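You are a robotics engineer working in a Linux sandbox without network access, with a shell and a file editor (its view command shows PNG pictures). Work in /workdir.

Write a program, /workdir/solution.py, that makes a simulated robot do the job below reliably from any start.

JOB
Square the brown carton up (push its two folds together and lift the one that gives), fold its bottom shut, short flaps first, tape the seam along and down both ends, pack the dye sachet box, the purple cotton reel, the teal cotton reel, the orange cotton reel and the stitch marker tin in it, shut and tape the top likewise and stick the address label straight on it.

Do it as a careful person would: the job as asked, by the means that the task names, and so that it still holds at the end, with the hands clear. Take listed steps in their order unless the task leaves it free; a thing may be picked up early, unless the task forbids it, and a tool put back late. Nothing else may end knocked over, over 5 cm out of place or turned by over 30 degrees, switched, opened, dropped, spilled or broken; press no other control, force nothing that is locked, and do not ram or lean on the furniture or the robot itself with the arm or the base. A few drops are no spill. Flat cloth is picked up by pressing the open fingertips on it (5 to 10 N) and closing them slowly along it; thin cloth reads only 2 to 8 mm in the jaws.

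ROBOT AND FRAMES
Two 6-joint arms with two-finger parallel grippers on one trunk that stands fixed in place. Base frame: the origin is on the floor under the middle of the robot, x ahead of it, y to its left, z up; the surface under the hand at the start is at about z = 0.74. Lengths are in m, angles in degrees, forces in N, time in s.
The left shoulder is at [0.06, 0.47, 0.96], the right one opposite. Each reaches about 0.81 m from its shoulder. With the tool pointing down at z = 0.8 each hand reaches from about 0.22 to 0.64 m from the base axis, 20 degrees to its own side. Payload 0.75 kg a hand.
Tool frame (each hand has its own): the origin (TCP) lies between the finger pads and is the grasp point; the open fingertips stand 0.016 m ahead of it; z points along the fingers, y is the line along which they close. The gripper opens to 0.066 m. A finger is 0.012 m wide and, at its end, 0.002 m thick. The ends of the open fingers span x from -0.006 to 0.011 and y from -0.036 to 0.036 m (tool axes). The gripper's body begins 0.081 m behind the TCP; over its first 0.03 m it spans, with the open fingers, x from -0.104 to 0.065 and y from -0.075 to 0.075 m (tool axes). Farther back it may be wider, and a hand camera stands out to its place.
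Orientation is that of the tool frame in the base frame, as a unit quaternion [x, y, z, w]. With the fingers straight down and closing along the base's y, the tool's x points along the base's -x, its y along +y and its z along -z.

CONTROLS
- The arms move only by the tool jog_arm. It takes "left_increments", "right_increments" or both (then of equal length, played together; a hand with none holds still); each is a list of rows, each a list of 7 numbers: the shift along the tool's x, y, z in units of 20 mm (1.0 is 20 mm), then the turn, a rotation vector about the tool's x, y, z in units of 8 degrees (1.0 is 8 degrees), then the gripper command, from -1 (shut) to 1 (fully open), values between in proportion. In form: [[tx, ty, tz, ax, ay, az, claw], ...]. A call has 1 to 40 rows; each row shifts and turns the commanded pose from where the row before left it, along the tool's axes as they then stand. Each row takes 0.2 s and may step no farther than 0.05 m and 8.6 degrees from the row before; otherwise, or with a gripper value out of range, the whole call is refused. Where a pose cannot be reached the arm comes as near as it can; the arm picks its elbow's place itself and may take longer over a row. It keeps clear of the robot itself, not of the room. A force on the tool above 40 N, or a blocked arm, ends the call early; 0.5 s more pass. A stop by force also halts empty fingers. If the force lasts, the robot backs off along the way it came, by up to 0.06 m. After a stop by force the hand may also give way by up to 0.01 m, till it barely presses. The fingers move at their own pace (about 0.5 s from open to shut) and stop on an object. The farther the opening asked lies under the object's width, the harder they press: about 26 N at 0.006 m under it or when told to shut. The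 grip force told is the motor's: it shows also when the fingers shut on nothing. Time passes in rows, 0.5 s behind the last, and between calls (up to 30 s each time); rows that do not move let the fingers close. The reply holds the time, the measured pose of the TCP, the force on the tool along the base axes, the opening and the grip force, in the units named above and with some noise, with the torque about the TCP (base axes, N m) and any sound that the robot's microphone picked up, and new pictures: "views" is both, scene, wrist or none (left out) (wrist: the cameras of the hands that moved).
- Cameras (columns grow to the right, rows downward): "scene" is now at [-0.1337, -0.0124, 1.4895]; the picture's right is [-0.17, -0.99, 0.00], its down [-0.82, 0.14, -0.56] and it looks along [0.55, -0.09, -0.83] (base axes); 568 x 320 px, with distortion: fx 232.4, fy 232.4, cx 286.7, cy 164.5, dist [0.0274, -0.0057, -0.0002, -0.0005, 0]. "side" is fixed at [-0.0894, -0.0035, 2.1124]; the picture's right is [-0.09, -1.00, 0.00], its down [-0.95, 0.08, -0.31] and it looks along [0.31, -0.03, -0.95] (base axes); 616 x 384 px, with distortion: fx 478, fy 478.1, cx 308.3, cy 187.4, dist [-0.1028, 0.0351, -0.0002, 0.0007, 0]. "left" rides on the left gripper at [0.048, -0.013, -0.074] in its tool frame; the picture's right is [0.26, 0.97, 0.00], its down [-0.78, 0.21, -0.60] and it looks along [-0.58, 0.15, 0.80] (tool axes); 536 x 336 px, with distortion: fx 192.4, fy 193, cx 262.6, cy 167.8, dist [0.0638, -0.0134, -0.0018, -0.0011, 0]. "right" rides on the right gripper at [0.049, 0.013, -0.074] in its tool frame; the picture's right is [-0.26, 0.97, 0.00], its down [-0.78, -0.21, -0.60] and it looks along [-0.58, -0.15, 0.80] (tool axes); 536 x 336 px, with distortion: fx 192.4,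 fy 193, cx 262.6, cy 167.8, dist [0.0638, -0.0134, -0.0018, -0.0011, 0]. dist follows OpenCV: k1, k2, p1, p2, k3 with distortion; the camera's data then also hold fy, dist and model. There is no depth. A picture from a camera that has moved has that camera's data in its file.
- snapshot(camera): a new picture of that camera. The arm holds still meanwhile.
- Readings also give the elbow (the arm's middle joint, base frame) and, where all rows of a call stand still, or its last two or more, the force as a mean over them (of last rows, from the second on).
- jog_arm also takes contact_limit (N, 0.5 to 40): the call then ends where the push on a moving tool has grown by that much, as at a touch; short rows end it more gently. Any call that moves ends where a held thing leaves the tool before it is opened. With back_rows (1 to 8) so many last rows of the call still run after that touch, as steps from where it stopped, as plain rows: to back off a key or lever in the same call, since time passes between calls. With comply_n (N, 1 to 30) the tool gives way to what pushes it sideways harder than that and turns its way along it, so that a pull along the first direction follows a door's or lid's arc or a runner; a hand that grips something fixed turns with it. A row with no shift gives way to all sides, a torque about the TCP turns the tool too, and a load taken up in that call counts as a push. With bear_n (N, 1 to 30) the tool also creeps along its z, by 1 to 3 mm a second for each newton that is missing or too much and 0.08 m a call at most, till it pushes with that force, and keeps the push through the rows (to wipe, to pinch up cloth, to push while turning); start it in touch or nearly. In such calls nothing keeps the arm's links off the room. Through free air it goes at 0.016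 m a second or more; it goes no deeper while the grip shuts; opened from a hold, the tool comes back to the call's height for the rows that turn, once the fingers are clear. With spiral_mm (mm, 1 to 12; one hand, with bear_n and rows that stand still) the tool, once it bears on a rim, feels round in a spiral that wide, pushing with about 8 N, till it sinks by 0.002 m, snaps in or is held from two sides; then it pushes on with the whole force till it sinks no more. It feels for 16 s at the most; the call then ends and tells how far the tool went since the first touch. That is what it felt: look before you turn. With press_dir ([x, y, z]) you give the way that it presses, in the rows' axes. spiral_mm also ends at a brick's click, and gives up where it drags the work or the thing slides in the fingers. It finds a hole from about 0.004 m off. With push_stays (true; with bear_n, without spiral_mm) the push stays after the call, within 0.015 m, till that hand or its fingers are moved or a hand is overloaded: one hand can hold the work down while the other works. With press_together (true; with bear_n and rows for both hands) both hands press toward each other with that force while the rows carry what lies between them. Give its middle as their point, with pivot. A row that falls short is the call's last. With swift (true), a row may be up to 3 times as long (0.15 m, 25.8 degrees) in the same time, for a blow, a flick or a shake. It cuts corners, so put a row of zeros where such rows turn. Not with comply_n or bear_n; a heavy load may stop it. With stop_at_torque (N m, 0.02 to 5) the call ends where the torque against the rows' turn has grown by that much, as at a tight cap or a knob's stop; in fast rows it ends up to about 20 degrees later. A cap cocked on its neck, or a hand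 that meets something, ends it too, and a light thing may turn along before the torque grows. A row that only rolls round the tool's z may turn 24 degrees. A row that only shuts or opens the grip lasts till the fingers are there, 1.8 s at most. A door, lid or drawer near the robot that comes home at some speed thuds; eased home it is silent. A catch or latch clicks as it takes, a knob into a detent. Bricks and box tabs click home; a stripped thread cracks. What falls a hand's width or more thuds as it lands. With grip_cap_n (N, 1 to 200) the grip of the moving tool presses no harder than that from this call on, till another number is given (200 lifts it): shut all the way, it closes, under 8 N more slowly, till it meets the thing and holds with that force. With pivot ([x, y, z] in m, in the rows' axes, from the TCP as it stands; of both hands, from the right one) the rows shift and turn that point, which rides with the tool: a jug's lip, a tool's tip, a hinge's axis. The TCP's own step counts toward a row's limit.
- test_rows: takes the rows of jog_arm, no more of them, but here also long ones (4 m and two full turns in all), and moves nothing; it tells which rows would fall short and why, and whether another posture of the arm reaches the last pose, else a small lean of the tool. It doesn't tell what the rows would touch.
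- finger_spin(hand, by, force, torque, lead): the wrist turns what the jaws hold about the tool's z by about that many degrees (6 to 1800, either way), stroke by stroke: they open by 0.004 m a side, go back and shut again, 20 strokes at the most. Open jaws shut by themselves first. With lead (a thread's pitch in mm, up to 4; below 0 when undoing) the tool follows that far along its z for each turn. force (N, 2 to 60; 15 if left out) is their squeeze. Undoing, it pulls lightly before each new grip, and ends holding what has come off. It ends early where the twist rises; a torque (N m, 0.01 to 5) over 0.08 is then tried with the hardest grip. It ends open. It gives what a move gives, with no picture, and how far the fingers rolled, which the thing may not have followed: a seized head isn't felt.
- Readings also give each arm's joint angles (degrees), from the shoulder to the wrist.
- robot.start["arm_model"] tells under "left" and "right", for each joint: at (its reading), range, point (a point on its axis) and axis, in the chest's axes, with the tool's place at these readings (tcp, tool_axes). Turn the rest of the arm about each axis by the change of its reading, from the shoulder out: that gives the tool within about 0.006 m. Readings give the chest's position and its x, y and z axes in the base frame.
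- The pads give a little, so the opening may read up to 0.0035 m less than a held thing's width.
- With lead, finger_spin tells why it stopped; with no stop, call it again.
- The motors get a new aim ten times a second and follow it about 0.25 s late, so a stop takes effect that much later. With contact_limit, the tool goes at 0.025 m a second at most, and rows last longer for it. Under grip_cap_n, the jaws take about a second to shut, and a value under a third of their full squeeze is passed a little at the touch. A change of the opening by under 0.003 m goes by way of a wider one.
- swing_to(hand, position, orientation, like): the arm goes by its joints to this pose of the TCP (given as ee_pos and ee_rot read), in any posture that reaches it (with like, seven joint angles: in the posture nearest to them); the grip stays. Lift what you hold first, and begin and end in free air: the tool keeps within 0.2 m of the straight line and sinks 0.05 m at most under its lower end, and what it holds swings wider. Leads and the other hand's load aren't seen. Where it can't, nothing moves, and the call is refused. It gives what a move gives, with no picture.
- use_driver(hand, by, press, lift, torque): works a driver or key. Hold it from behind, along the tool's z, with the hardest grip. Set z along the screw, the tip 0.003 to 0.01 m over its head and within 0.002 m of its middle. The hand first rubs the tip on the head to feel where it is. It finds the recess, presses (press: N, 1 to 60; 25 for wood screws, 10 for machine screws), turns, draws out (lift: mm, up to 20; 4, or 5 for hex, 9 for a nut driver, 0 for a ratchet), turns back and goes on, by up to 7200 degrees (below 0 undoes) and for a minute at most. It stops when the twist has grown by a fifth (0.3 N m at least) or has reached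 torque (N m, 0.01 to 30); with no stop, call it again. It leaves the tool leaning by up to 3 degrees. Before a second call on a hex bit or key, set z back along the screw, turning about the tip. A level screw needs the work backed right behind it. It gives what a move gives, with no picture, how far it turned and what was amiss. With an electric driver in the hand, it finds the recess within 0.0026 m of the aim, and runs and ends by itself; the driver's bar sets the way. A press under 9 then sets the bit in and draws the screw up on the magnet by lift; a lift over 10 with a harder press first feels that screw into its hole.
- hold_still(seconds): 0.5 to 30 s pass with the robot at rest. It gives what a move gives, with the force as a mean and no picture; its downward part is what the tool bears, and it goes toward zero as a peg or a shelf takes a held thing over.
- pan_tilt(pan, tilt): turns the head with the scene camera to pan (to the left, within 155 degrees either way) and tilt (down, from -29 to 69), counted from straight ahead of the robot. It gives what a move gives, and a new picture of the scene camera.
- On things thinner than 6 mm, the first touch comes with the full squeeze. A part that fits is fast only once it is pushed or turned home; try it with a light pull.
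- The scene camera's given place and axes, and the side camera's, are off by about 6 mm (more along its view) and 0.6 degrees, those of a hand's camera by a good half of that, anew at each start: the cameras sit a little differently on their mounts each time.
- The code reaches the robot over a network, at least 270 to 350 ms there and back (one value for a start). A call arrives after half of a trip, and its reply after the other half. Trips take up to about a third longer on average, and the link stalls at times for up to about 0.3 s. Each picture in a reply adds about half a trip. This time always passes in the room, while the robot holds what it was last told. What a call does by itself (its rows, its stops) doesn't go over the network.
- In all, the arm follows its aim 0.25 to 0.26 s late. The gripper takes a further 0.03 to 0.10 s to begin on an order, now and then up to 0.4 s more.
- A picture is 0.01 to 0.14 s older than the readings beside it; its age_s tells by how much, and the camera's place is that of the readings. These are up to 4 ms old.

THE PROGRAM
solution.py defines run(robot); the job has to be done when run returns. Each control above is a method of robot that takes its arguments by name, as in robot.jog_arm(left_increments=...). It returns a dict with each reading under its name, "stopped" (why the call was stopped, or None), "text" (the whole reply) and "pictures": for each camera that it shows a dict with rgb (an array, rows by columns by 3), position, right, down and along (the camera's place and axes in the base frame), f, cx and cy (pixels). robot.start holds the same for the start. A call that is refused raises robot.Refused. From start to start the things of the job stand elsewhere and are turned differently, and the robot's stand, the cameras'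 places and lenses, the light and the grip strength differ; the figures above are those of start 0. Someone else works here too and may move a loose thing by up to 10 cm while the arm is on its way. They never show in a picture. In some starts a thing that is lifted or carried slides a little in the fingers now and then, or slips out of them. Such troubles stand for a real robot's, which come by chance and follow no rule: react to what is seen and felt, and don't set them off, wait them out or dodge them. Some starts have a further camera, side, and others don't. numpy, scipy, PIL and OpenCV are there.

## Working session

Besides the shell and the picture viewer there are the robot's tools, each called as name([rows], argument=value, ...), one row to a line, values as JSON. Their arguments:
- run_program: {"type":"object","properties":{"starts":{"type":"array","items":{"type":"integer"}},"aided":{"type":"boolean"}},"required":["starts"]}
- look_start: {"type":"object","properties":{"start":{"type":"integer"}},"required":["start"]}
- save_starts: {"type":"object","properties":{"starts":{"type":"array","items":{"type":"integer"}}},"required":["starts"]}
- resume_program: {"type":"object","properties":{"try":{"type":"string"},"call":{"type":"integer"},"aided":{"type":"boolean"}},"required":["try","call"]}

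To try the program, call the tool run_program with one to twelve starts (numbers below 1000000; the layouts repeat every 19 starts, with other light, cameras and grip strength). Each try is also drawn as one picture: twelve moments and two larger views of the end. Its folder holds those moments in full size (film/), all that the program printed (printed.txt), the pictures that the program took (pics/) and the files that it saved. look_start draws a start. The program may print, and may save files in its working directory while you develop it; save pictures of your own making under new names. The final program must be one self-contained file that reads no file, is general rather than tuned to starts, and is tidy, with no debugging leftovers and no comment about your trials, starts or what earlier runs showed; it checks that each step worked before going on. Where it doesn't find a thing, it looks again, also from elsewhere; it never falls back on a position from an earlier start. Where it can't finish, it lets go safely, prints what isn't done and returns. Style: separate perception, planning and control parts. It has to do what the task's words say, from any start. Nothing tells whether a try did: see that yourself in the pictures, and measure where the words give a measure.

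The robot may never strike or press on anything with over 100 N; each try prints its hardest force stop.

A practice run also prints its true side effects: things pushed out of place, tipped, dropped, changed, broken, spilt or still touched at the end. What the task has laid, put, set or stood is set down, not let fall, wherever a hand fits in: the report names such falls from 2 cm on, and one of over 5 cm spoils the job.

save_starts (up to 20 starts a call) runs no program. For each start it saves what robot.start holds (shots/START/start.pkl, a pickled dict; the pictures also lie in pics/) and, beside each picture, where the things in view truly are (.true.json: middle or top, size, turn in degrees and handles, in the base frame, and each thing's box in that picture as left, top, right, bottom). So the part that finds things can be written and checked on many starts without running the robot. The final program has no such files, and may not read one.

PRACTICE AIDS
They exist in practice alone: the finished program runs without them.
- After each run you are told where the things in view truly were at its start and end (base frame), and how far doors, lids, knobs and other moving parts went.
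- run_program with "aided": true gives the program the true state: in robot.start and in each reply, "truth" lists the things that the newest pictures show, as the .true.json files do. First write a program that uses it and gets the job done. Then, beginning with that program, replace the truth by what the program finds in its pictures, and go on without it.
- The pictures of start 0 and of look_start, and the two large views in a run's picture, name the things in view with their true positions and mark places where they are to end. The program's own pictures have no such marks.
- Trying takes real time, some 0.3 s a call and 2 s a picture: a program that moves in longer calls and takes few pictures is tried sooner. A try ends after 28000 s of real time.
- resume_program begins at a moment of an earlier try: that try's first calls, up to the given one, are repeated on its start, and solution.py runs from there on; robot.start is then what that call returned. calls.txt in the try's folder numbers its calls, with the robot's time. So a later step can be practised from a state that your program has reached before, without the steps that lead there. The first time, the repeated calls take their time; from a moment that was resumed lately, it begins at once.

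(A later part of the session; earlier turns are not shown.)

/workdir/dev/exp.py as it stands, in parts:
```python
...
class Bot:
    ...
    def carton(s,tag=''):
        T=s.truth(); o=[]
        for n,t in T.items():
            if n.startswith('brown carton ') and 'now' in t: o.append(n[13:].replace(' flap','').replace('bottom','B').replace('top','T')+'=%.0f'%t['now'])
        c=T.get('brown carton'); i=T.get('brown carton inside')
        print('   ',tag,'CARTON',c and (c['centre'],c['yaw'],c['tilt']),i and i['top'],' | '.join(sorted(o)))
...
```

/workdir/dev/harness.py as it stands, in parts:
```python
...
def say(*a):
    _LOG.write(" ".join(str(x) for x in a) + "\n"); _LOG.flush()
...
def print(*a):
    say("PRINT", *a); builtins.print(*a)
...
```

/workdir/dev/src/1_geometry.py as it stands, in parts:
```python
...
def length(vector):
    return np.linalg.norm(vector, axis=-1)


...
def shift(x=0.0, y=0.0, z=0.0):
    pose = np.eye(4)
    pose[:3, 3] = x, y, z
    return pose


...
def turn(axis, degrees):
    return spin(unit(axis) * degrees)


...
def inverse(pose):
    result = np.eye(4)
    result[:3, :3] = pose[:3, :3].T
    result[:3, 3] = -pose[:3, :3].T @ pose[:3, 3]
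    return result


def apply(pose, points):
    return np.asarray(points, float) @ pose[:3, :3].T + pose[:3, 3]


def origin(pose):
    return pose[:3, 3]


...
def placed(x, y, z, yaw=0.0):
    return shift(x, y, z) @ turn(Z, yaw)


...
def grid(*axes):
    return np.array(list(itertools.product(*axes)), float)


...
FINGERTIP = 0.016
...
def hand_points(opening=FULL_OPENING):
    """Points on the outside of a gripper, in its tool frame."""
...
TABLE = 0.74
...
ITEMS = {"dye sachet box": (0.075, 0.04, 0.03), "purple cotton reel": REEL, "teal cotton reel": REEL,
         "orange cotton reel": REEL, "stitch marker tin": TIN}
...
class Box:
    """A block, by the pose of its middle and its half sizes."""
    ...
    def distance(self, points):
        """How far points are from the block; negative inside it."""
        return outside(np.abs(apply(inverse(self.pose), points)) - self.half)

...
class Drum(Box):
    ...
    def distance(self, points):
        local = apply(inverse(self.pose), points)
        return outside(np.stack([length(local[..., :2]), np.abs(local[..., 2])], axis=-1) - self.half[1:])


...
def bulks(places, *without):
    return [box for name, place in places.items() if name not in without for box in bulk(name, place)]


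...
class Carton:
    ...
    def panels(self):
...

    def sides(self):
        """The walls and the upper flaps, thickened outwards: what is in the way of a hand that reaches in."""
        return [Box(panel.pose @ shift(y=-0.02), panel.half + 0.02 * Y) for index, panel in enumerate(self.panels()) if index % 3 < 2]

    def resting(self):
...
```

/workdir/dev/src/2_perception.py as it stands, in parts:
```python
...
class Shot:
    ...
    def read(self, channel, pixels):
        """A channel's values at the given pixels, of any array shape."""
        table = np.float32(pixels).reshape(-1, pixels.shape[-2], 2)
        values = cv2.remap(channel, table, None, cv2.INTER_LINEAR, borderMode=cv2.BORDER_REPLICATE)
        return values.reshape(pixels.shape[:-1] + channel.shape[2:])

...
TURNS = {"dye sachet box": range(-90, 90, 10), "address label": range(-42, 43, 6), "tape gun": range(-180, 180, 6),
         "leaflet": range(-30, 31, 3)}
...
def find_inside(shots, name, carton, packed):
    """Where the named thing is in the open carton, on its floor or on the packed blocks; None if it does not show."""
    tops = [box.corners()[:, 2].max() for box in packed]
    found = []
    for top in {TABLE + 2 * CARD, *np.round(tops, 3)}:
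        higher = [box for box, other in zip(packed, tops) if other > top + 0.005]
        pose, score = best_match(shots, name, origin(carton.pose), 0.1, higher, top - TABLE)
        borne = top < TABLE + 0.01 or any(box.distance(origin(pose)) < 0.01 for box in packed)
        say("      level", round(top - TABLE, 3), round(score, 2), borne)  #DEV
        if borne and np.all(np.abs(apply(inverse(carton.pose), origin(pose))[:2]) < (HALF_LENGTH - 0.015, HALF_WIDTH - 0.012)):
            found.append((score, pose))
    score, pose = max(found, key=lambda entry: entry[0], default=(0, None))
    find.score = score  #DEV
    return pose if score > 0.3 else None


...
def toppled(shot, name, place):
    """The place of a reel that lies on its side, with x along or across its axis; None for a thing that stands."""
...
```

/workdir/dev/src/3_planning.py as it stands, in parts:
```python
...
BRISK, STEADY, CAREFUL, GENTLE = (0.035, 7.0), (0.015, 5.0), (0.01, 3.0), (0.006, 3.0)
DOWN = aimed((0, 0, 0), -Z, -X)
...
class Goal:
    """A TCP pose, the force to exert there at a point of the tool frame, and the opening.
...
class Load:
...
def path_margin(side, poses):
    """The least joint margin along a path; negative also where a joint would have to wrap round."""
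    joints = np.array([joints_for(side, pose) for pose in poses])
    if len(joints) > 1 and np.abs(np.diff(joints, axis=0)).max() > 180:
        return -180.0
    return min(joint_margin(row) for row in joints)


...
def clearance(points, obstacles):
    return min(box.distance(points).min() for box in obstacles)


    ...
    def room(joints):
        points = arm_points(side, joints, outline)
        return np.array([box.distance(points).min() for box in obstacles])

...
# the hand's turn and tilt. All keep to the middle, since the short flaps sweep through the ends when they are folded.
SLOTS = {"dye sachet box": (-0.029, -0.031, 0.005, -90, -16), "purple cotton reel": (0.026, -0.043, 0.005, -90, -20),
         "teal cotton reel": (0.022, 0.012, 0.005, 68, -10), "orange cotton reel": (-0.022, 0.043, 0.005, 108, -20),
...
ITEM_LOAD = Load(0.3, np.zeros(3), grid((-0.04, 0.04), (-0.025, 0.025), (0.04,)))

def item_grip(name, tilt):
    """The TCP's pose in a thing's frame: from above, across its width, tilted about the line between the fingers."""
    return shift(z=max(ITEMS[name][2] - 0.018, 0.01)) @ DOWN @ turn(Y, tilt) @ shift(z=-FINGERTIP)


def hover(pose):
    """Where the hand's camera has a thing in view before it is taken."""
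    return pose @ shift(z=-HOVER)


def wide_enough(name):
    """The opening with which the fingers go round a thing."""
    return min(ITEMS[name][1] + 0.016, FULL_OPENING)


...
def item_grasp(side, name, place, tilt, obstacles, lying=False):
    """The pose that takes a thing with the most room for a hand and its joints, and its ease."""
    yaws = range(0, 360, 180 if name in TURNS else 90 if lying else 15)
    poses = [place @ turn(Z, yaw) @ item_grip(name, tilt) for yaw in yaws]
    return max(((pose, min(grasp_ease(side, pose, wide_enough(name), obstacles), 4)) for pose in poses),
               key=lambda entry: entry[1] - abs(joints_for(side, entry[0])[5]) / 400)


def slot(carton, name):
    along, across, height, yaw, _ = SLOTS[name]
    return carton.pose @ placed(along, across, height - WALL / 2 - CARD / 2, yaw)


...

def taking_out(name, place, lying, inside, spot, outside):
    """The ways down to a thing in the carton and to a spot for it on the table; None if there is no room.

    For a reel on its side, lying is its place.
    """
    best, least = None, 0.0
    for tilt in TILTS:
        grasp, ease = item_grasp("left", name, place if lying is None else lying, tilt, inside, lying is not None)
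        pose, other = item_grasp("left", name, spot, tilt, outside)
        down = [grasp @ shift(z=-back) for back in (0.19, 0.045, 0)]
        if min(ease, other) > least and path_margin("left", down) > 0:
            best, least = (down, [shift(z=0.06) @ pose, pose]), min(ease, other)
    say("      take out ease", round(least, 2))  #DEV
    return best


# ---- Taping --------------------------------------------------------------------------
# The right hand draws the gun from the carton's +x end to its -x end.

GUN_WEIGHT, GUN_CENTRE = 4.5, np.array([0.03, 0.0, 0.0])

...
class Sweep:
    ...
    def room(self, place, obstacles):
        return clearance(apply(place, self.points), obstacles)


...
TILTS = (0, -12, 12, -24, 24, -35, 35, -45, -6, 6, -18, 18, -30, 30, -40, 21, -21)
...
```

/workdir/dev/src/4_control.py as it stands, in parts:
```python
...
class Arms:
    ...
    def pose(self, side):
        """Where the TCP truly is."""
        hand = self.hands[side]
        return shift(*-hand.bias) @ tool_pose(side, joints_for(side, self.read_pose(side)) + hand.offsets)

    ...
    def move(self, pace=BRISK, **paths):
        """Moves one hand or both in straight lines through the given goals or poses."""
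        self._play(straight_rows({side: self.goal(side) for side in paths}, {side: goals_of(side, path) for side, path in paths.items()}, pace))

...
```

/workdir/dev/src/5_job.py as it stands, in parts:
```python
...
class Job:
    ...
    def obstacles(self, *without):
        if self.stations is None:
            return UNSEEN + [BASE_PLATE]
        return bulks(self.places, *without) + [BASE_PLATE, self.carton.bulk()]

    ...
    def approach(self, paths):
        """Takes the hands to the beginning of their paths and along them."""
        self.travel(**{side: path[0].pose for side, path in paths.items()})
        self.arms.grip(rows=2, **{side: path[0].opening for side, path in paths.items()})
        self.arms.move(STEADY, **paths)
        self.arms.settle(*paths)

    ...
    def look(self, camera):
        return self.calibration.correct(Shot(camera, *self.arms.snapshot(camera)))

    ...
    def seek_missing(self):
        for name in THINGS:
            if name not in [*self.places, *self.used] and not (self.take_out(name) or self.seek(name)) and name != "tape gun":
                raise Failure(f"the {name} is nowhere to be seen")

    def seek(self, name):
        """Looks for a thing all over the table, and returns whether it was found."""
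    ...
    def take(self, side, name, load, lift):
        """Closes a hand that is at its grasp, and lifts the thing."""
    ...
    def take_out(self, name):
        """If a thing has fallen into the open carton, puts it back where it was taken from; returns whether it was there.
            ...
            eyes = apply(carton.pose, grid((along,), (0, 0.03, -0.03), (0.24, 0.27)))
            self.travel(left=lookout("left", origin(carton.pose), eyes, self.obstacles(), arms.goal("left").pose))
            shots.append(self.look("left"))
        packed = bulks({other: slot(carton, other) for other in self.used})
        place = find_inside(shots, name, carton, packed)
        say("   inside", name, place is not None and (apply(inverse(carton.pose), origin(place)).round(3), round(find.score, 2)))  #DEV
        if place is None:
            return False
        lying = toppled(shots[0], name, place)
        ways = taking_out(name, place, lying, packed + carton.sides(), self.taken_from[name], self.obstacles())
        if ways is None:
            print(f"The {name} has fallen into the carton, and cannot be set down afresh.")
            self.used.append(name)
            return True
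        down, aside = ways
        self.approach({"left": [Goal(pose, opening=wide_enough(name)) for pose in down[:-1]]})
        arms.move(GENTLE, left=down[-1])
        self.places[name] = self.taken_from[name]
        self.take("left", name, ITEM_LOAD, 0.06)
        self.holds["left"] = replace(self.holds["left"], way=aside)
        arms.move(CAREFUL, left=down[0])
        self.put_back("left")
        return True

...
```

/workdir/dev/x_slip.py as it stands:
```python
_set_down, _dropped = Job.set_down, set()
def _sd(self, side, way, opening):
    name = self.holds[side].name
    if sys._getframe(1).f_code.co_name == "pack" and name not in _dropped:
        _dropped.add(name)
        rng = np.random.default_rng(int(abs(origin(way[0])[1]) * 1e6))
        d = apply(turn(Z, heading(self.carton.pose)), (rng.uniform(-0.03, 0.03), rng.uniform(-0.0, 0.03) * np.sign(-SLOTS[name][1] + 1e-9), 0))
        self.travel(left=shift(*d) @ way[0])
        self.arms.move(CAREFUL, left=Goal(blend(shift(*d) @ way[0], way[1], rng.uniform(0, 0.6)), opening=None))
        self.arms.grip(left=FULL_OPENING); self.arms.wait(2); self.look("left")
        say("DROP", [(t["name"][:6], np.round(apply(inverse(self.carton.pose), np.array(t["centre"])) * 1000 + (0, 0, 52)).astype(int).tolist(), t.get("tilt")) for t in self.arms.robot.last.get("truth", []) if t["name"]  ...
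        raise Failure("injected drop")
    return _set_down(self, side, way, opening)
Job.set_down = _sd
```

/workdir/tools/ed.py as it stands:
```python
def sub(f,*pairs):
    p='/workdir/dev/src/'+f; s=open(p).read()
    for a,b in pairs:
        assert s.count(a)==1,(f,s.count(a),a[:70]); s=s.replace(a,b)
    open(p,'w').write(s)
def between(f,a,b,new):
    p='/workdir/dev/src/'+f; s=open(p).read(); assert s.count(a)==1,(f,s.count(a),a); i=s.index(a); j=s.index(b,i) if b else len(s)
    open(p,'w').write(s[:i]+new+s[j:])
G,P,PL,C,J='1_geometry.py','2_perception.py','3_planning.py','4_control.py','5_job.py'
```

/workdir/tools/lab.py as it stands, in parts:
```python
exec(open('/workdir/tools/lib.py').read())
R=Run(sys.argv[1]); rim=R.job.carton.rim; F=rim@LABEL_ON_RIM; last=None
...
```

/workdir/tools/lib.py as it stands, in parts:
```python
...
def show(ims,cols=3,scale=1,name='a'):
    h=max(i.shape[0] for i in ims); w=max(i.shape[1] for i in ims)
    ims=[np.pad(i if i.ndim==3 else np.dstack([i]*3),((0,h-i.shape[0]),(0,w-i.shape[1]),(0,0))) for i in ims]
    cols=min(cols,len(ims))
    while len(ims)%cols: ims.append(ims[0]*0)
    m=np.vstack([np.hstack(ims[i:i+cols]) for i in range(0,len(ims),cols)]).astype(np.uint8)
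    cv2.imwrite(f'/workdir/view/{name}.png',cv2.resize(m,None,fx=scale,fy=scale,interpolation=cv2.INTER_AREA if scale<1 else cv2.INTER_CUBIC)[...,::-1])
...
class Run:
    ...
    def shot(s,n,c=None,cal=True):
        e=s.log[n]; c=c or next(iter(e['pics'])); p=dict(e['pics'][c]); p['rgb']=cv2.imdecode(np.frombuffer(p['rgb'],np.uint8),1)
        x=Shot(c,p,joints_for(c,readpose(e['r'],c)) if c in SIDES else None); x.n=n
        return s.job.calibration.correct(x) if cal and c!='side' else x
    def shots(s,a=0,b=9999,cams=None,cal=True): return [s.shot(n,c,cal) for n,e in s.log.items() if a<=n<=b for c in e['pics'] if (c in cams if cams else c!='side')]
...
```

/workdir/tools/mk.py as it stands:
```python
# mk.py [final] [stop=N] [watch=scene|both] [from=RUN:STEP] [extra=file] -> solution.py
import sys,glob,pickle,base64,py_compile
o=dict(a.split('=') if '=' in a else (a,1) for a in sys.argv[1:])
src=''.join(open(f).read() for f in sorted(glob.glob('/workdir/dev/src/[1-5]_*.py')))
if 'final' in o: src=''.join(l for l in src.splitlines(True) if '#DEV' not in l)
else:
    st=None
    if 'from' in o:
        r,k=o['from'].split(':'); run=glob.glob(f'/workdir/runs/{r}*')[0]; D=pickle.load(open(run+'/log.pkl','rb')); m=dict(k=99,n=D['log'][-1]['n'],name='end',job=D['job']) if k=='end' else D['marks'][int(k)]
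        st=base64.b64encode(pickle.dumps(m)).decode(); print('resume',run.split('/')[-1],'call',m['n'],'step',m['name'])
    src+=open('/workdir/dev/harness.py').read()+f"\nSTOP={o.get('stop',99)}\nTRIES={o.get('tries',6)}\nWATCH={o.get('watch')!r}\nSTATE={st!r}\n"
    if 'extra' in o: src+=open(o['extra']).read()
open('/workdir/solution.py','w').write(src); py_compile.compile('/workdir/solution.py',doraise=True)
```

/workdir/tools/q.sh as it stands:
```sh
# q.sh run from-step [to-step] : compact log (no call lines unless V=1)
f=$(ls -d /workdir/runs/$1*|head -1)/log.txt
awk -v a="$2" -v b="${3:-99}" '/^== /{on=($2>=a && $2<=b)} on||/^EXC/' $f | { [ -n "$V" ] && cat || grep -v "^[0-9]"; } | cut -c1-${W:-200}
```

View /workdir/view/a.png

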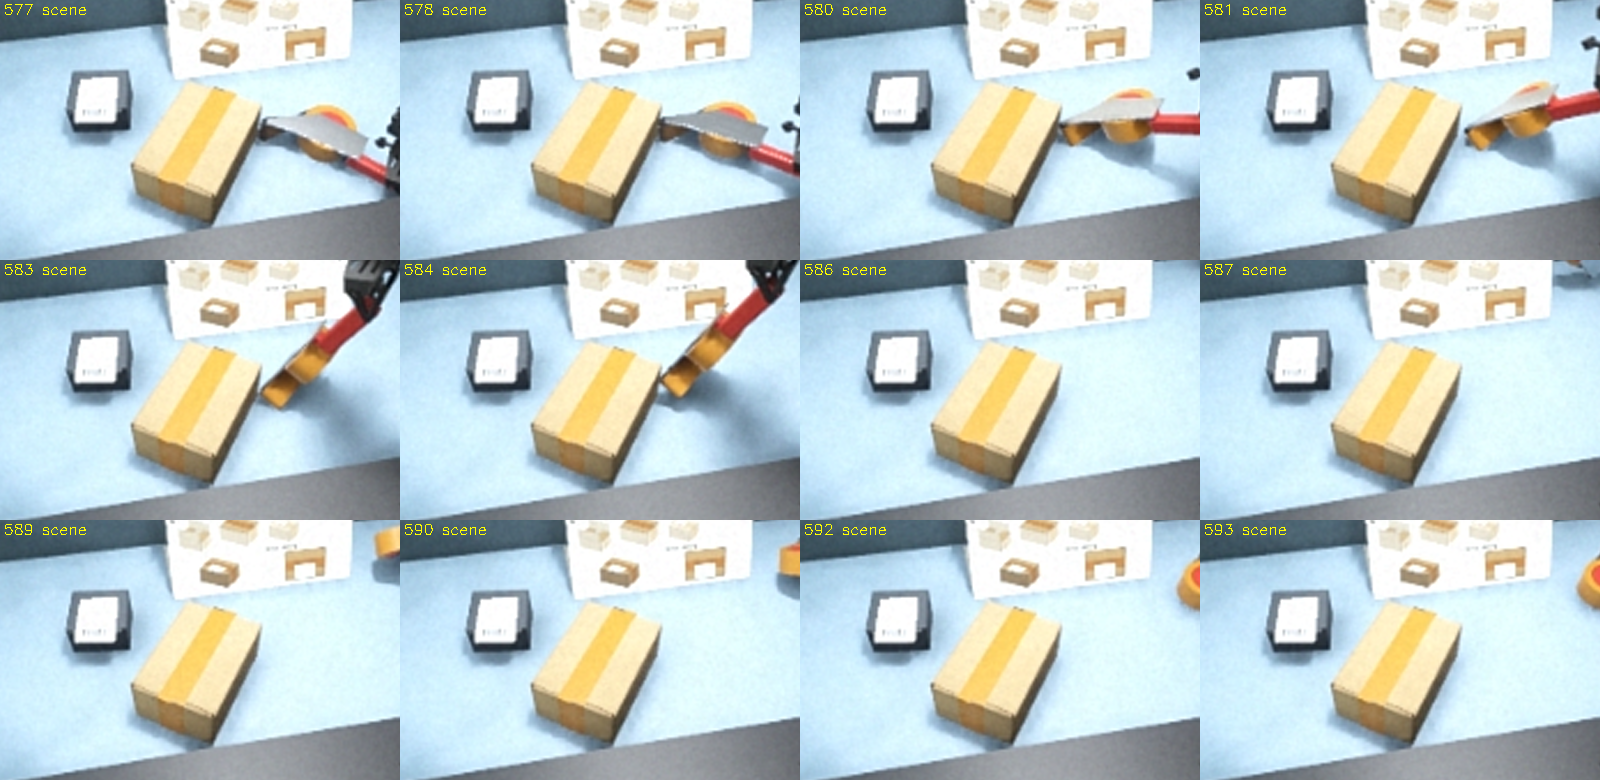

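```bash
cd /workdir && python3 - <<'EOF'
exec(open('/workdir/tools/lib.py').read())
R=Run('097')
ns=[n for n,e in R.log.items() if e['name']=='snapshot' and 'take_out' in str(e['where'])][:6]
print(ns)
ims=[cv2.resize(R.shot(n).rgb[30:310,110:420],None,fx=1.4,fy=1.4,interpolation=cv2.INTER_CUBIC) for n in ns]
show(ims,3)
job=R.job; carton=job.carton
for name,loc,yaw in (("dye sachet box",(-0.051,-0.029,-0.046),-88),("purple cotton reel",(0.007,-0.036,-0.046),0)):
    place=carton.pose@placed(*loc,yaw)
    packed=bulks({o:slot(carton,o) for o in list(ITEMS)[:list(ITEMS).index(name)]})
    for tilt in (0,-12,12,-24,24,-35):
        g,e=item_grasp("left",name,place,tilt,packed+carton.sides())
        _,e2=item_grasp("left",name,job.taken_from[name],tilt,job.obstacles())
        hand=hand_points(wide_enough(name)); passed=np.vstack([apply(step, hand) for step in (g, g @ shift(z=-0.03), hover(g), shift(z=0.03) @ g, shift(z=0.06) @ g)])
        print(name,tilt,round(e,2),round(e2,2),round(path_margin("left",[g@shift(z=-b) for b in (0.19,0.045,0)])),[round(b.distance(passed).min()*1000) for b in packed+carton.sides()])
EOF
```

```text
[241, 243, 272, 274, 302, 304]
dye sachet box 0 -2.85 2.38 28 [3, -12, 87, 84, 22, 12, 0, -17]
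dye sachet box -12 -2.77 1.8 24 [33, -8, 87, 84, 19, 19, 0, -17]
dye sachet box 12 -2.78 1.86 24 [15, 7, 87, 84, -1, -10, 0, -17]
dye sachet box -24 -2.72 1.55 11 [42, 23, 86, 83, -3, -2, -9, -16]
dye sachet box 24 -2.72 1.5 11 [31, 30, 86, 83, -9, -16, -8, -16]
dye sachet box -35 -2.94 1.74 -16 [42, 48, 86, 84, -18, -8, -16, -16]
purple cotton reel 0 -0.86 4 21 [-5, 13, -5, 35, 26, 48, 48, 44, 40]
purple cotton reel -12 -0.25 4 -16 [4, -18, -18, 20, 9, 31, 31, 63, 34]
purple cotton reel 12 -0.17 4 -16 [-1, -19, -18, 11, -20, 32, 32, 72, 67]
purple cotton reel -24 -1.41 3.82 23 [-8, -2, 1, 61, 51, 17, 18, 21, 5]
purple cotton reel 24 -1.07 3.58 23 [-6, -3, -2, 58, 56, -3, -4, 6, -6]
purple cotton reel -35 -1.65 4 16 [-10, 19, 22, 57, 52, -4, -8, 14, 2]
```

View /workdir/view/a.png

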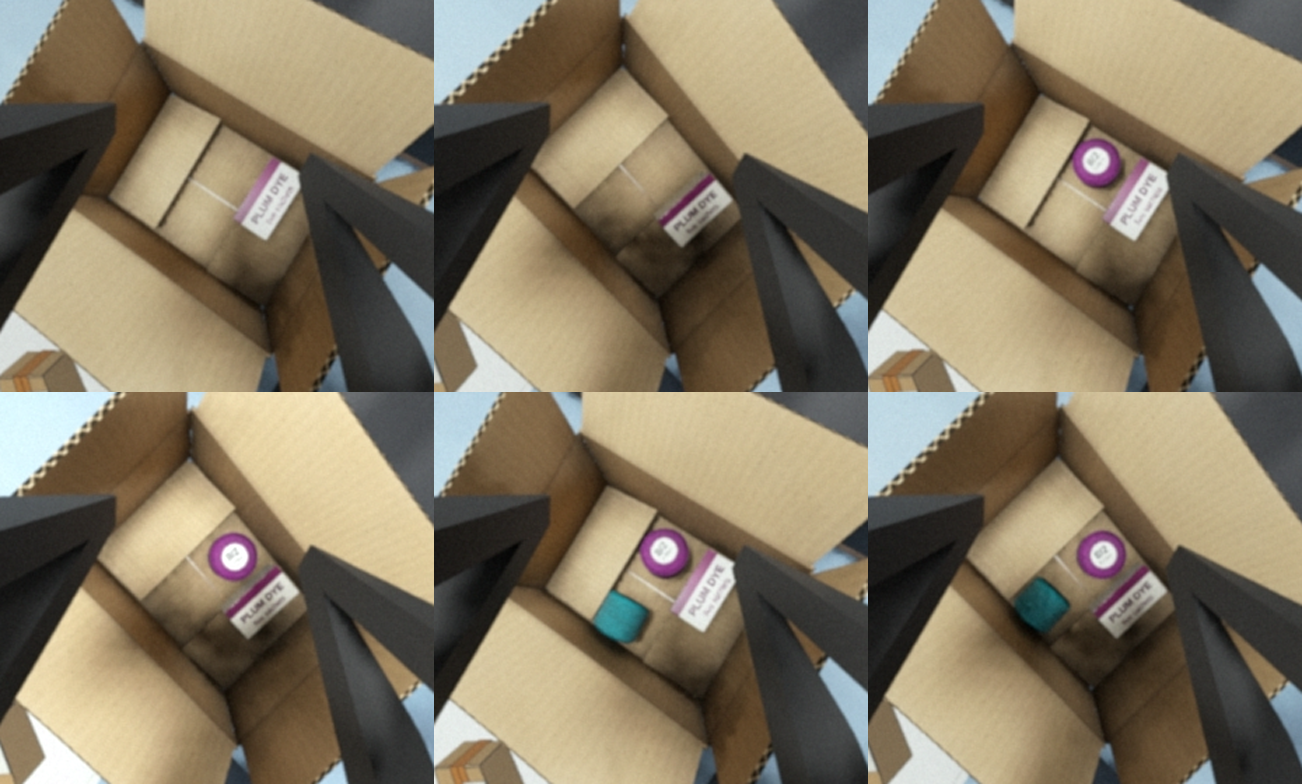

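```bash
cd /workdir && cat > /tmp/e4.py <<'EOF'
exec(open('/workdir/tools/ed.py').read())
sub(G,('''    def sides(self):
        """The walls and the upper flaps, thickened outwards: what is in the way of a hand that reaches in."""
        return [Box(panel.pose @ shift(y=-0.02), panel.half + 0.02 * Y) for index, panel in enumerate(self.panels()) if index % 3 < 2]
''','''    def walls(self):
        """The walls, thickened outwards: what is in the way of a hand that reaches in."""
        return [Box(wall.pose @ shift(y=-0.02), wall.half + 0.02 * Y) for wall in self.panels()[::3]]
'''))
sub(P,("return pose if score > 0.3 else None","return pose if score > 0.15 else None"))
between(PL,'def taking_out(','# ---- Taping -----','''def taking_out(name, place, lying, carton, packed, spot, outside):
    """The ways down to a thing in the carton and to a spot for it on the table; None if there is no room.

    For a reel on its side, lying is its place. The hand comes down between the short flaps, and may then push one aside.
    """
    best, least = None, -0.3
    for tilt in TILTS:
        grasp, ease = item_grasp("left", name, place if lying is None else lying, tilt, packed + carton.walls(), lying is not None)
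        pose, other = item_grasp("left", name, spot, tilt, outside)
        ends = apply(inverse(carton.pose) @ grasp, hand_points())[:, 0]
        inward = (max(0, -0.1 - ends.min()) - max(0, ends.max() - 0.1)) * carton.pose[:3, 0]
        down = [shift(*inward + 0.18 * Z) @ grasp, shift(*inward + 0.035 * Z) @ grasp, shift(z=0.028) @ grasp, grasp]
        ease = min(ease, 1) - 8 * length(inward)
        if ease > least and other > 0.5 and path_margin("left", down) > 0:
            best, least = (down, [shift(z=0.06) @ pose, pose]), ease
    say("      take out ease", round(least, 2))  #DEV
    return best


''')
sub(J,("(self.take_out(name) or self.seek(name))","(self.seek(name) or self.take_out(name))"),
("taking_out(name, place, lying, packed + carton.sides(), self.taken_from[name], self.obstacles())","taking_out(name, place, toppled(shots[0], name, place), carton, packed, self.taken_from[name], self.obstacles())"),
("        lying = toppled(shots[0], name, place)\n",""))
EOF
python3 /tmp/e4.py; python3 tools/mk.py from=091_start9:7 extra=dev/x_slip.py stop=12; grep -n "def between" -A5 tools/ed.py
```

```text
resume 091_start9 call 213 step pack the dye sachet box
6:def between(f,a,b,new):
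7-    p='/workdir/dev/src/'+f; s=open(p).read(); assert s.count(a)==1,(f,s.count(a),a); i=s.index(a); j=s.index(b,i) if b else len(s)
8-    open(p,'w').write(s[:i]+new+s[j:])
9-G,P,PL,C,J='1_geometry.py','2_perception.py','3_planning.py','4_control.py','5_job.py'
```

resume_program(try="091_start9", call=213, aided=true)

```text
start 9: the program ran to its end; ended at 1731 s after 596 calls; force stops 0; side effects: marker tin was dropped, not set down; dye box was dropped, not set down; cop purple was dropped, not set down; cop teal was dropped, not set down; cop orange was dropped, not set down; dye sachet box was let fall 14 cm into its place; picture: runs/098_start9/film.png
truly, at the start (base frame, m): dye sachet box middle [0.258, 0.37, 0.755], turned -95.0 degrees; brown carton inside top [0.297, -0.045, 0.818], turned -90.0 degrees; purple cotton reel middle [0.348, 0.229, 0.761], turned -4.0 degrees; teal cotton reel middle [0.403, 0.117, 0.761], turned 169.0 degrees; orange cotton reel middle [0.293, 0.116, 0.761], turned 87.0 degrees; stitch marker tin middle [0.363, 0.39, 0.753], turned 113.0 degrees; address label middle [0.462, 0.23, 0.815], turned -90.0 degrees; label feeder middle [0.488, 0.23, 0.777], turned -90.0 degrees; brown carton left wall middle [0.342, -0.01, 0.748], turned to 2.0 degrees (shut 90.0, open 0.0); brown carton left top flap middle [0.427, -0.01, 0.748], turned to 0.0 degrees (shut 90.0, open 0.0); brown carton left bottom flap middle [0.257, -0.01, 0.748], turned to 0.0 degrees (shut 90.0, open 0.0); brown carton front top flap middle [0.431, -0.045, 0.742], turned to 0.0 degrees (shut 90.0, open 0.0); brown carton front bottom flap middle [0.253, -0.045, 0.742], turned to 0.0 degrees (shut 90.0, open 0.0); brown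 carton back wall middle [0.342, -0.195, 0.751], turned to 178.0 degrees (shut 90.0, open 0.0); brown carton back top flap middle [0.431, -0.195, 0.751], turned to 0.0 degrees (shut 90.0, open 0.0); brown carton back bottom flap middle [0.253, -0.195, 0.751], turned to 0.0 degrees (shut 90.0, open 0.0)
truly, at the end (base frame, m): brown carton middle [0.419, 0.078, 0.792], turned -94.0 degrees; dye sachet box middle [0.311, 0.12, 0.762], turned -180.0 degrees; brown carton inside top [0.342, 0.084, 0.748], turned -94.0 degrees; purple cotton reel middle [0.294, 0.062, 0.77], turned -174.0 degrees; teal cotton reel middle [0.375, 0.023, 0.772], turned -156.0 degrees; orange cotton reel middle [0.394, 0.104, 0.767], turned 92.0 degrees; stitch marker tin middle [0.346, 0.072, 0.757], turned 160.0 degrees; address label middle [0.462, 0.23, 0.815], turned -90.0 degrees; brown carton left bottom flap middle [0.349, 0.154, 0.746], turned to 89.9 degrees (shut 90.0, open 0.0); brown carton back wall middle [0.265, 0.083, 0.792], turned to 92.6 degrees (shut 90.0, open 0.0); brown carton left wall middle [0.35, 0.192, 0.792], turned to 87.4 degrees (shut 90.0, open 0.0); brown carton back bottom flap middle [0.303, 0.08, 0.742], turned to 90.0 degrees (shut 90.0, open 0.0); brown carton front bottom flap middle [0.381, 0.081, 0.742], turned to 90.2 degrees (shut 90.0, open 0.0); brown carton left top flap middle [0.35, 0.192, 0.877], turned to 0.1 degrees (shut 90.0, open 0.0); brown carton back top flap middle [0.243, 0.085, 0.874], turned to -36.9 degrees (shut 90.0, open 0.0); brown carton right bottom flap middle [0.335, 0.007, 0.746], turned to 89.9 degrees (shut 90.0, open 0.0)
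truly, parts that move: brown carton left wall turns from 90 (shut) to 0 (open) degrees: 2 at the start, 2 to 87.4 on the way, 87.4 at the end; brown carton left top flap turns from 90 (shut) to 0 (open) degrees: 0 at the start, -3.1 to 0.1 on the way, 0.1 at the end; brown carton left bottom flap turns from 90 (shut) to 0 (open) degrees: 0 at the start, 0 to 100.4 on the way, 89.9 at the end; brown carton front top flap turns from 90 (shut) to 0 (open) degrees: 0 at the start, -36.3 to 0 on the way, -36.3 at the end; brown carton front bottom flap turns from 90 (shut) to 0 (open) degrees: 0 at the start, 0 to 90.5 on the way, 90.2 at the end; brown carton back wall turns from 90 (shut) to 0 (open) degrees: 178 at the start, 92.6 to 178 on the way, 92.6 at the end; brown carton back top flap turns from 90 (shut) to 0 (open) degrees: 0 at the start, -65.8 to 0 on the way, -36.9 at the end; brown carton back bottom flap turns from 90 (shut) to 0 (open) degrees: 0 at the start, 0 to 90.5 on the way, 90 at the end
Trying again: injected drop.
The dye sachet box has slipped from the fingers.
Trying again: the fingers did not close on the dye sachet box.
Trying again: the purple cotton reel is not where it was.
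Trying again: the purple cotton reel is not where it was.
Trying again: the purple cotton reel is not where it was.
Trying again: injected drop.
The purple cotton reel has slipped from the fingers.
The purple cotton reel has fallen into the carton, and cannot be set down afresh.
Trying again: injected drop.
The teal cotton reel has slipped from the fingers.
The teal cotton reel has fallen into the carton, and cannot be set down afresh.
Trying again: injected drop.
The orange cotton reel has slipped from the fingers.
Trying again: injected drop.
The stitch marker tin has slipped from the fingers.
Trying again: the fingers did not close on the stitch marker tin.
Trying again: the fingers did not close on the stitch marker tin.
Trying again: the fingers did not close on the stitch marker tin.
Trying again: the fingers did not close on the stitch marker tin.
```

```bash
cd /workdir && tools/q.sh 098 7 | grep -v "lane\|confirm in\|TEXT heard\|>> roller\|before in\|None\|TRUE\|snap\|injected\|_sd\|carton \[\|slipped from" | cut -c1-150
```

```text
== 7 pack the dye sachet box (call 213)
   pick dye sachet box -16 0.9 left
    dye sachet box ([0.259, 0.369], -95) 0.74
    dye sachet box ([0.26, 0.37], 85) 0.72
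DROP [('dye sa', [-48, -30, 25], 3)]
      level 0.006 0.52 True
   inside dye sachet box (array([-0.05 , -0.03 , -0.046]), np.float32(0.52))
      take out ease -0.05
PRINT Trying again: the fingers did not close on the dye sachet box.
   @ take_stock:2148 seek_missing:2167 take_out:2310
      level 0.006 0.53 True
   inside dye sachet box (array([-0.018, -0.027, -0.046]), np.float32(0.53))
      take out ease 1.0
    dye sachet box ([0.263, 0.391], 85) 0.75
   pick purple cotton reel -45 2.0 left
    purple cotton reel ([0.34, 0.249], 0) 0.47
PRINT Trying again: the purple cotton reel is not where it was.
   @ make_room:2327 pick:2269 sight:2192
   pick purple cotton reel 24 2.1 left
    purple cotton reel ([0.349, 0.229], 0) 0.76
PRINT Trying again: the purple cotton reel is not where it was.
   @ make_room:2327 pick:2269 sight:2192
   pick purple cotton reel -40 2.0 left
    purple cotton reel ([0.341, 0.239], 0) 0.46
PRINT Trying again: the purple cotton reel is not where it was.
   @ make_room:2327 pick:2269 sight:2192
   pick purple cotton reel -35 2.3 left
    purple cotton reel ([0.343, 0.241], 0) 0.47
    purple cotton reel ([0.34, 0.245], 0) 0.46
    purple cotton reel ([0.599, 0.434], 0) 0.84
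   pick dye sachet box -16 2.0 left
    dye sachet box ([0.263, 0.392], -95) 0.73
    dye sachet box ([0.263, 0.391], 85) 0.72
    [('dye sa', [-29, -32, 22], 9)]
== 8 pack the purple cotton reel (call 390)
   pick purple cotton reel -20 4 left
    purple cotton reel ([0.601, 0.428], 0) 0.87
    purple cotton reel ([0.599, 0.428], 0) 0.75
DROP [('dye sa', [-33, -32, 22], 0), ('purple', [20, -36, 31], 76)]
      level 0.006 0.37 True
      level 0.035 0.26 False
   inside purple cotton reel (array([ 0.017, -0.034, -0.046]), np.float32(0.37))
      take out ease -0.3
PRINT The purple cotton reel has fallen into the carton, and cannot be set down afresh.
== 9 pack the teal cotton reel (call 442)
   pick teal cotton reel -10 4 left
    teal cotton reel ([0.445, 0.361], 0) 0.86
    teal cotton reel ([0.445, 0.361], 0) 0.82
DROP [('dye sa', [-33, -33, 22], 0), ('purple', [24, -36, 30], 84), ('teal c', [53, 38, 32], 89)]
      level 0.006 0.28 True
      level 0.035 0.2 False
      level 0.047 0.2 False
   inside teal cotton reel (array([ 0.053,  0.038, -0.046]), np.float32(0.28))
      take out ease -0.3
PRINT The teal cotton reel has fallen into the carton, and cannot be set down afresh.
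== 10 pack the orange cotton reel (call 494)
   pick orange cotton reel -20 4 left
    orange cotton reel ([0.533, 0.363], 0) 0.82
    orange cotton reel ([0.532, 0.364], 0) 0.78
DROP [('dye sa', [-33, -34, 22], 0), ('purple', [24, -36, 30], 84), ('teal c', [53, 38, 32], 89), ('orange', [-42, 29, 28], 0)]
      level 0.006 0.71 True
      level 0.035 0.43 False
      level 0.047 0.35 False
   inside orange cotton reel (array([-0.043,  0.03 , -0.046]), np.float32(0.71))
      take out ease 1.0
    orange cotton reel ([0.531, 0.373], 0) 0.85
   pick orange cotton reel -20 4 left
    orange cotton reel ([0.531, 0.372], 0) 0.83
    orange cotton reel ([0.53, 0.372], 0) 0.78
    [('orange', [-25, 49, 27], 7)]
== 11 pack the stitch marker tin (call 582)
   pick stitch marker tin -12 4 left
    stitch marker tin ([0.363, 0.388], 0) 0.84
    stitch marker tin ([0.363, 0.389], 0) 0.74
DROP [('dye sa', [-34, -34, 22], 0), ('purple', [25, -46, 30], 83), ('teal c', [58, 36, 32], 90), ('orange', [-25, 49, 27], 7), ('stitch', [12, 4, 17]
      level 0.006 0.11 True
      level 0.035 0.5 True
      level 0.047 0.49 True
   inside stitch marker tin (array([-0.036, -0.041, -0.017]), np.float32(0.5))
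      take out ease 0.65
PRINT Trying again: the fingers did not close on the stitch marker tin.
   @ take_stock:2148 seek_missing:2167 take_out:2310
      level 0.006 0.11 True
      level 0.035 0.5 True
      level 0.047 0.49 True
   inside stitch marker tin (array([-0.039, -0.021, -0.017]), np.float32(0.5))
      take out ease 1.0
PRINT Trying again: the fingers did not close on the stitch marker tin.
   @ take_stock:2148 seek_missing:2167 take_out:2310
      level 0.006 0.11 True
      level 0.035 0.51 True
      level 0.047 0.5 True
   inside stitch marker tin (array([-0.039, -0.021, -0.017]), np.float32(0.51))
      take out ease 1.0
PRINT Trying again: the fingers did not close on the stitch marker tin.
   @ take_stock:2148 seek_missing:2167 take_out:2310
      level 0.006 0.11 True
      level 0.035 0.51 True
      level 0.047 0.49 True
   inside stitch marker tin (array([-0.039, -0.02 , -0.017]), np.float32(0.51))
      take out ease 1.0
PRINT Trying again: the fingers did not close on the stitch marker tin.
   @ take_stock:2148 seek_missing:2167 take_out:2310
      level 0.006 0.12 True
      level 0.035 0.51 True
      level 0.047 0.51 True
   inside stitch marker tin (array([-0.04 , -0.02 , -0.017]), np.float32(0.51))
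      take out ease 0.98
EXC Failure the fingers did not close on the stitch marker tin @ take_stock:2148 seek_missing:2167 take_out:2310 take:2236
```

```bash
cd /workdir && grep -B1 -A4 "TEXT.*left the tool" runs/0[6-9]*/log.txt | grep "jog_\|slipped" | cut -c1-150
```

```text
runs/063_start0/log.txt-75 t162 take:1878 jog_ | l [0.533 0.051 0.827] e[ 1 -1  3] r0.7 o0.0000
runs/071_start3/log.txt-195 t428 fold_short_flaps:2178 jog_ | l [0.313 0.109 0.911] e[ 1 -1  4] r0.6 o0.0114 | r [ 0.324 -0.107  0.909] e[ 4 -1  1] r1
runs/071_start3/log.txt-198 t433 let_go:1901 jog_ | l [0.314 0.107 0.913] e[ 1 -2  1] r0.5 o0.0499
runs/073_start0/log.txt-391 t889 take:2078 jog_ | r [ 0.457 -0.613  0.839] e[  6  -2 -92] r1.7 o0.0000
runs/078_start5/log.txt-225 t470 fold_short_flaps:2254 jog_ | l [0.31  0.096 0.91 ] e[ 2 -2  2] r1.0 o0.0132 | r [ 0.314 -0.119  0.908] e[ 5 -1  1] r1
runs/078_start5/log.txt-228 t474 let_go:1969 jog_ | l [0.309 0.096 0.91 ] e[-1 -1  0] r0.5 o0.0494
runs/078_start5/log.txt-229 t476 let_go:1969 jog_ | r [ 0.314 -0.12   0.909] e[ 0 -1  0] r0.5 o0.0500
runs/083_start16/log.txt-228 t520 travel:1960 jog_ | r [ 0.407 -0.571  1.002] e[ 86 150  71] r74.1 o0.0000
runs/083_start16/log.txt-PRINT The tape gun has slipped from the fingers.
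runs/083_start16/log.txt-233 t533 look_at:2103 jog_ | l [0.3   0.581 1.062] e[0 1 2] r0.2 | r [ 0.3   -0.581  1.061] e[ 0 -1  1] r0.4
runs/091_start16/log.txt-PRINT The orange cotton reel has slipped from the fingers.
runs/091_start16/log.txt-388 t874 look_at:2102 jog_ | l [0.302 0.58  1.062] e[2 0 2] r0.3 | r [ 0.3   -0.58   1.059] e[ 0  0 -1] r0.3
runs/091_start17/log.txt-368 t841 take:2121 jog_ | r [ 0.425 -0.602  0.854] e[  6   1 -77] r1.5 o0.0000
runs/091_start4/log.txt-PRINT The tape gun has slipped from the fingers.
runs/091_start4/log.txt-471 t1083 look_at:2102 jog_ | l [0.302 0.581 1.059] e[ 2  1 -1] r0.5 | r [ 0.299 -0.58   1.061] e[-1  0  1] r0.2
```

```bash
cd /workdir && grep -B3 -A8 "TEXT.*left the tool" runs/091_start16/log.txt | cut -c1-150; echo "def run(robot):
    robot.hold_still(seconds=3)" > solution.py
```

```text
382 t862 take:2121 jog_ | l [0.585 0.221 0.84 ] e[ 0 -2  1] r0.5 o0.0465
383 t864 travel:1958 jog_ | l [0.587 0.115 0.971] e[235  92   3] r39.6 o0.0000
    TEXT heard: thud
    TEXT stopped in row 7 (left hand): the held thing left the tool; the commanded pose is now the measured one
PRINT Trying again: stopped in row 7 (left hand): the held thing left the tool.
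   @ pack:2180 set_down:2126 travel:1958
PRINT The orange cotton reel has slipped from the fingers.
388 t874 look_at:2102 jog_ | l [0.302 0.58  1.062] e[2 0 2] r0.3 | r [ 0.3   -0.58   1.059] e[ 0  0 -1] r0.3
      confirm in 1.000 around 0.03 177 0.98
   carton [0.3137 0.0011 0.792 ] -89.1 92.9 [-40.   1. -41.   1.]
    orange cotton reel ([0.58, 0.166], 0) 0.82
   pick orange cotton reel -20 4 left
```

resume_program(try="091_start16", call=383)

```text
start 16: the program ran to its end; ended at 868 s after 1 calls; force stops 0; side effects: cop orange was dropped, not set down; orange cotton reel was let fall 10 cm into its place; picture: runs/099_start16/film.png
truly, at the start (base frame, m): brown carton middle [0.343, -0.254, 0.742], turned -86.0 degrees; dye sachet box middle [0.274, 0.121, 0.755], turned -52.0 degrees; brown carton inside top [0.299, -0.257, 0.818], turned -86.0 degrees; purple cotton reel middle [0.356, -0.051, 0.761], turned 141.0 degrees; teal cotton reel middle [0.42, 0.211, 0.761], turned 5.0 degrees; orange cotton reel middle [0.364, 0.099, 0.761], turned 16.0 degrees; stitch marker tin middle [0.263, -0.082, 0.753], turned 171.0 degrees; address label middle [0.525, -0.014, 0.815], turned -74.0 degrees; brown carton back wall middle [0.353, -0.404, 0.751], turned to 178.0 degrees (shut 90.0, open 0.0); brown carton back top flap middle [0.442, -0.398, 0.751], turned to 0.0 degrees (shut 90.0, open 0.0); brown carton left wall middle [0.341, -0.219, 0.748], turned to 2.0 degrees (shut 90.0, open 0.0); brown carton front top flap middle [0.432, -0.248, 0.742], turned to 0.0 degrees (shut 90.0, open 0.0); brown carton left top flap middle [0.426, -0.213, 0.748], turned to 0.0 degrees (shut 90.0, open 0.0); brown carton back bottom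 flap middle [0.264, -0.409, 0.751], turned to 0.0 degrees (shut 90.0, open 0.0); brown carton front bottom flap middle [0.255, -0.26, 0.742], turned to 0.0 degrees (shut 90.0, open 0.0); brown carton left bottom flap middle [0.256, -0.225, 0.748], turned to 0.0 degrees (shut 90.0, open 0.0)
truly, at the end (base frame, m): brown carton middle [0.387, 0.005, 0.792], turned -89.0 degrees; dye sachet box middle [0.278, 0.026, 0.762], turned 180.0 degrees; brown carton inside top [0.311, 0.003, 0.748], turned -89.0 degrees; purple cotton reel middle [0.268, -0.026, 0.767], turned 51.0 degrees; teal cotton reel middle [0.329, -0.022, 0.767], turned 14.0 degrees; orange cotton reel middle [0.587, 0.16, 0.761], turned 44.0 degrees; stitch marker tin middle [0.336, 0.2, 0.753], turned -98.0 degrees; address label middle [0.525, -0.014, 0.815], turned -74.0 degrees; brown carton front top flap middle [0.41, 0.005, 0.874], turned to -36.5 degrees (shut 90.0, open 0.0); label feeder middle [0.55, -0.007, 0.777], turned -74.0 degrees; brown carton left top flap middle [0.308, 0.112, 0.877], turned to 0.0 degrees (shut 90.0, open 0.0); red tape gun middle [0.364, -0.692, 0.769], turned 18.0 degrees; brown carton left wall middle [0.308, 0.112, 0.792], turned to 87.5 degrees (shut 90.0, open 0.0); brown carton front bottom flap middle [0.349, 0.004, 0.742], turned to 90.3 degrees (shut 90.0, open 0.0); brown carton left bottom flap middle [0.311, 0.074, 0.746], turned to 90.0 degrees (shut 90.0, open 0.0); brown carton right top flap middle [0.313, -0.112, 0.877], turned to -0.2 degrees (shut 90.0, open 0.0)
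truly, parts that move: brown carton back wall turns from 90 (shut) to 0 (open) degrees: 178 at the start, 45 to 178 on the way, 92.5 at the end; brown carton back top flap turns from 90 (shut) to 0 (open) degrees: 0 at the start, -78.6 to 3.8 on the way, -38.8 at the end; brown carton left wall turns from 90 (shut) to 0 (open) degrees: 2 at the start, 2 to 135.1 on the way, 87.5 at the end; brown carton front top flap turns from 90 (shut) to 0 (open) degrees: 0 at the start, -74.3 to 3.4 on the way, -36.5 at the end; brown carton left top flap turns from 90 (shut) to 0 (open) degrees: 0 at the start, 0 to 0 on the way, 0 at the end; brown carton back bottom flap turns from 90 (shut) to 0 (open) degrees: 0 at the start, 0 to 90.7 on the way, 90.3 at the end; brown carton front bottom flap turns from 90 (shut) to 0 (open) degrees: 0 at the start, 0 to 90.7 on the way, 90.3 at the end; brown carton left bottom flap turns from 90 (shut) to 0 (open) degrees: 0 at the start, 0 to 172 on the way, 90 at the end
```

```bash
cd /workdir && cat > /tmp/e5.py <<'EOF'
exec(open('/workdir/tools/ed.py').read())
sub(G,('''    def walls(self):
        """The walls, thickened outwards: what is in the way of a hand that reaches in."""
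        return [Box(wall.pose @ shift(y=-0.02), wall.half + 0.02 * Y) for wall in self.panels()[::3]]
''','''    def sides(self):
        """The walls and the upper flaps, thickened outwards: what is in the way of a hand that reaches in."""
        return [Box(panel.pose @ shift(y=-0.02), panel.half + 0.02 * Y) for index, panel in enumerate(self.panels()) if index % 3 < 2]
'''))
between(PL,'def taking_out(','# ---- Taping -----','''def taking_out(name, place, lying, inside, spot, outside):
    """The ways down to a thing in the carton and to a spot for it on the table; None if there is no room.

    For a reel on its side, lying is its place. The hand may lean sideways to keep off the flaps.
    """
    best, least = None, -0.003
    hand = hand_points(ITEMS[name][1] + 0.012)
    for tilt in TILTS:
        pose, ease = item_grasp("left", name, spot, tilt, outside)
        for yaw, lean in grid(grasp_turns(name, lying is not None) if ease > 0.5 else (), (0, -7, 7, -14, 14)):
            grasp = (place if lying is None else lying) @ turn(Z, yaw) @ item_grip(name, tilt, lean)
            down = [grasp @ shift(z=-back) for back in (0.18, 0.1, 0.06, 0.03, 0)]
            room = min(clearance(np.vstack([apply(step, hand) for step in down]), inside), 0.008) - abs(lean) / 5000
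            if room > least and path_margin("left", down) > 0:
                best, least = (down, [shift(z=0.06) @ pose, pose]), room
    say("      take out room", round(least, 4))  #DEV
    return best


''')
sub(PL,('''def item_grip(name, tilt):
    """The TCP's pose in a thing's frame: from above, across its width, tilted about the line between the fingers."""
    return shift(z=max(ITEMS[name][2] - 0.018, 0.01)) @ DOWN @ turn(Y, tilt) @ shift(z=-FINGERTIP)
''','''def item_grip(name, tilt, lean=0.0):
    """The TCP's pose in a thing's frame: from above, across its width, tilted about the line between the fingers."""
    return shift(z=max(ITEMS[name][2] - 0.018, 0.01)) @ DOWN @ turn(Y, tilt) @ turn(X, lean) @ shift(z=-FINGERTIP)


def grasp_turns(name, lying):
    """The turns of the hand at which a thing can be taken."""
    return range(0, 360, 180 if name in TURNS else 90 if lying else 15)
'''),
('''    yaws = range(0, 360, 180 if name in TURNS else 90 if lying else 15)
    poses = [place @ turn(Z, yaw) @ item_grip(name, tilt) for yaw in yaws]
''','''    poses = [place @ turn(Z, yaw) @ item_grip(name, tilt) for yaw in grasp_turns(name, lying)]
'''))
sub(P,('''        borne = top < TABLE + 0.01 or any(box.distance(origin(pose)) < 0.01 for box in packed)
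''','''        distinct = score > (0.15 if "reel" in name else 0.55)
        borne = top < TABLE + 0.01 or distinct and any(box.distance(origin(pose)) < 0.01 for box in packed)
'''))
sub(J,("toppled(shots[0], name, place), carton, packed, self","toppled(shots[0], name, place), packed + carton.sides(), self"),
('''        self.approach({"left": [Goal(pose, opening=wide_enough(name)) for pose in down[:-1]]})
''','''        self.approach({"left": [Goal(pose, opening=ITEMS[name][1] + 0.012) for pose in down[:-1]]})
'''),
('''        self.take("left", name, ITEM_LOAD, 0.06)
        self.holds["left"] = replace(self.holds["left"], way=aside)
        arms.move(CAREFUL, left=down[0])
''','''        self.take("left", name, ITEM_LOAD, 0.01)
        self.holds["left"] = replace(self.holds["left"], way=aside)
        arms.move(CAREFUL, left=down[-2::-1])
'''))
EOF
python3 /tmp/e5.py; python3 tools/mk.py from=091_start17:7 extra=dev/x_slip.py stop=12
```

```text
resume 091_start17 call 238 step pack the dye sachet box
```

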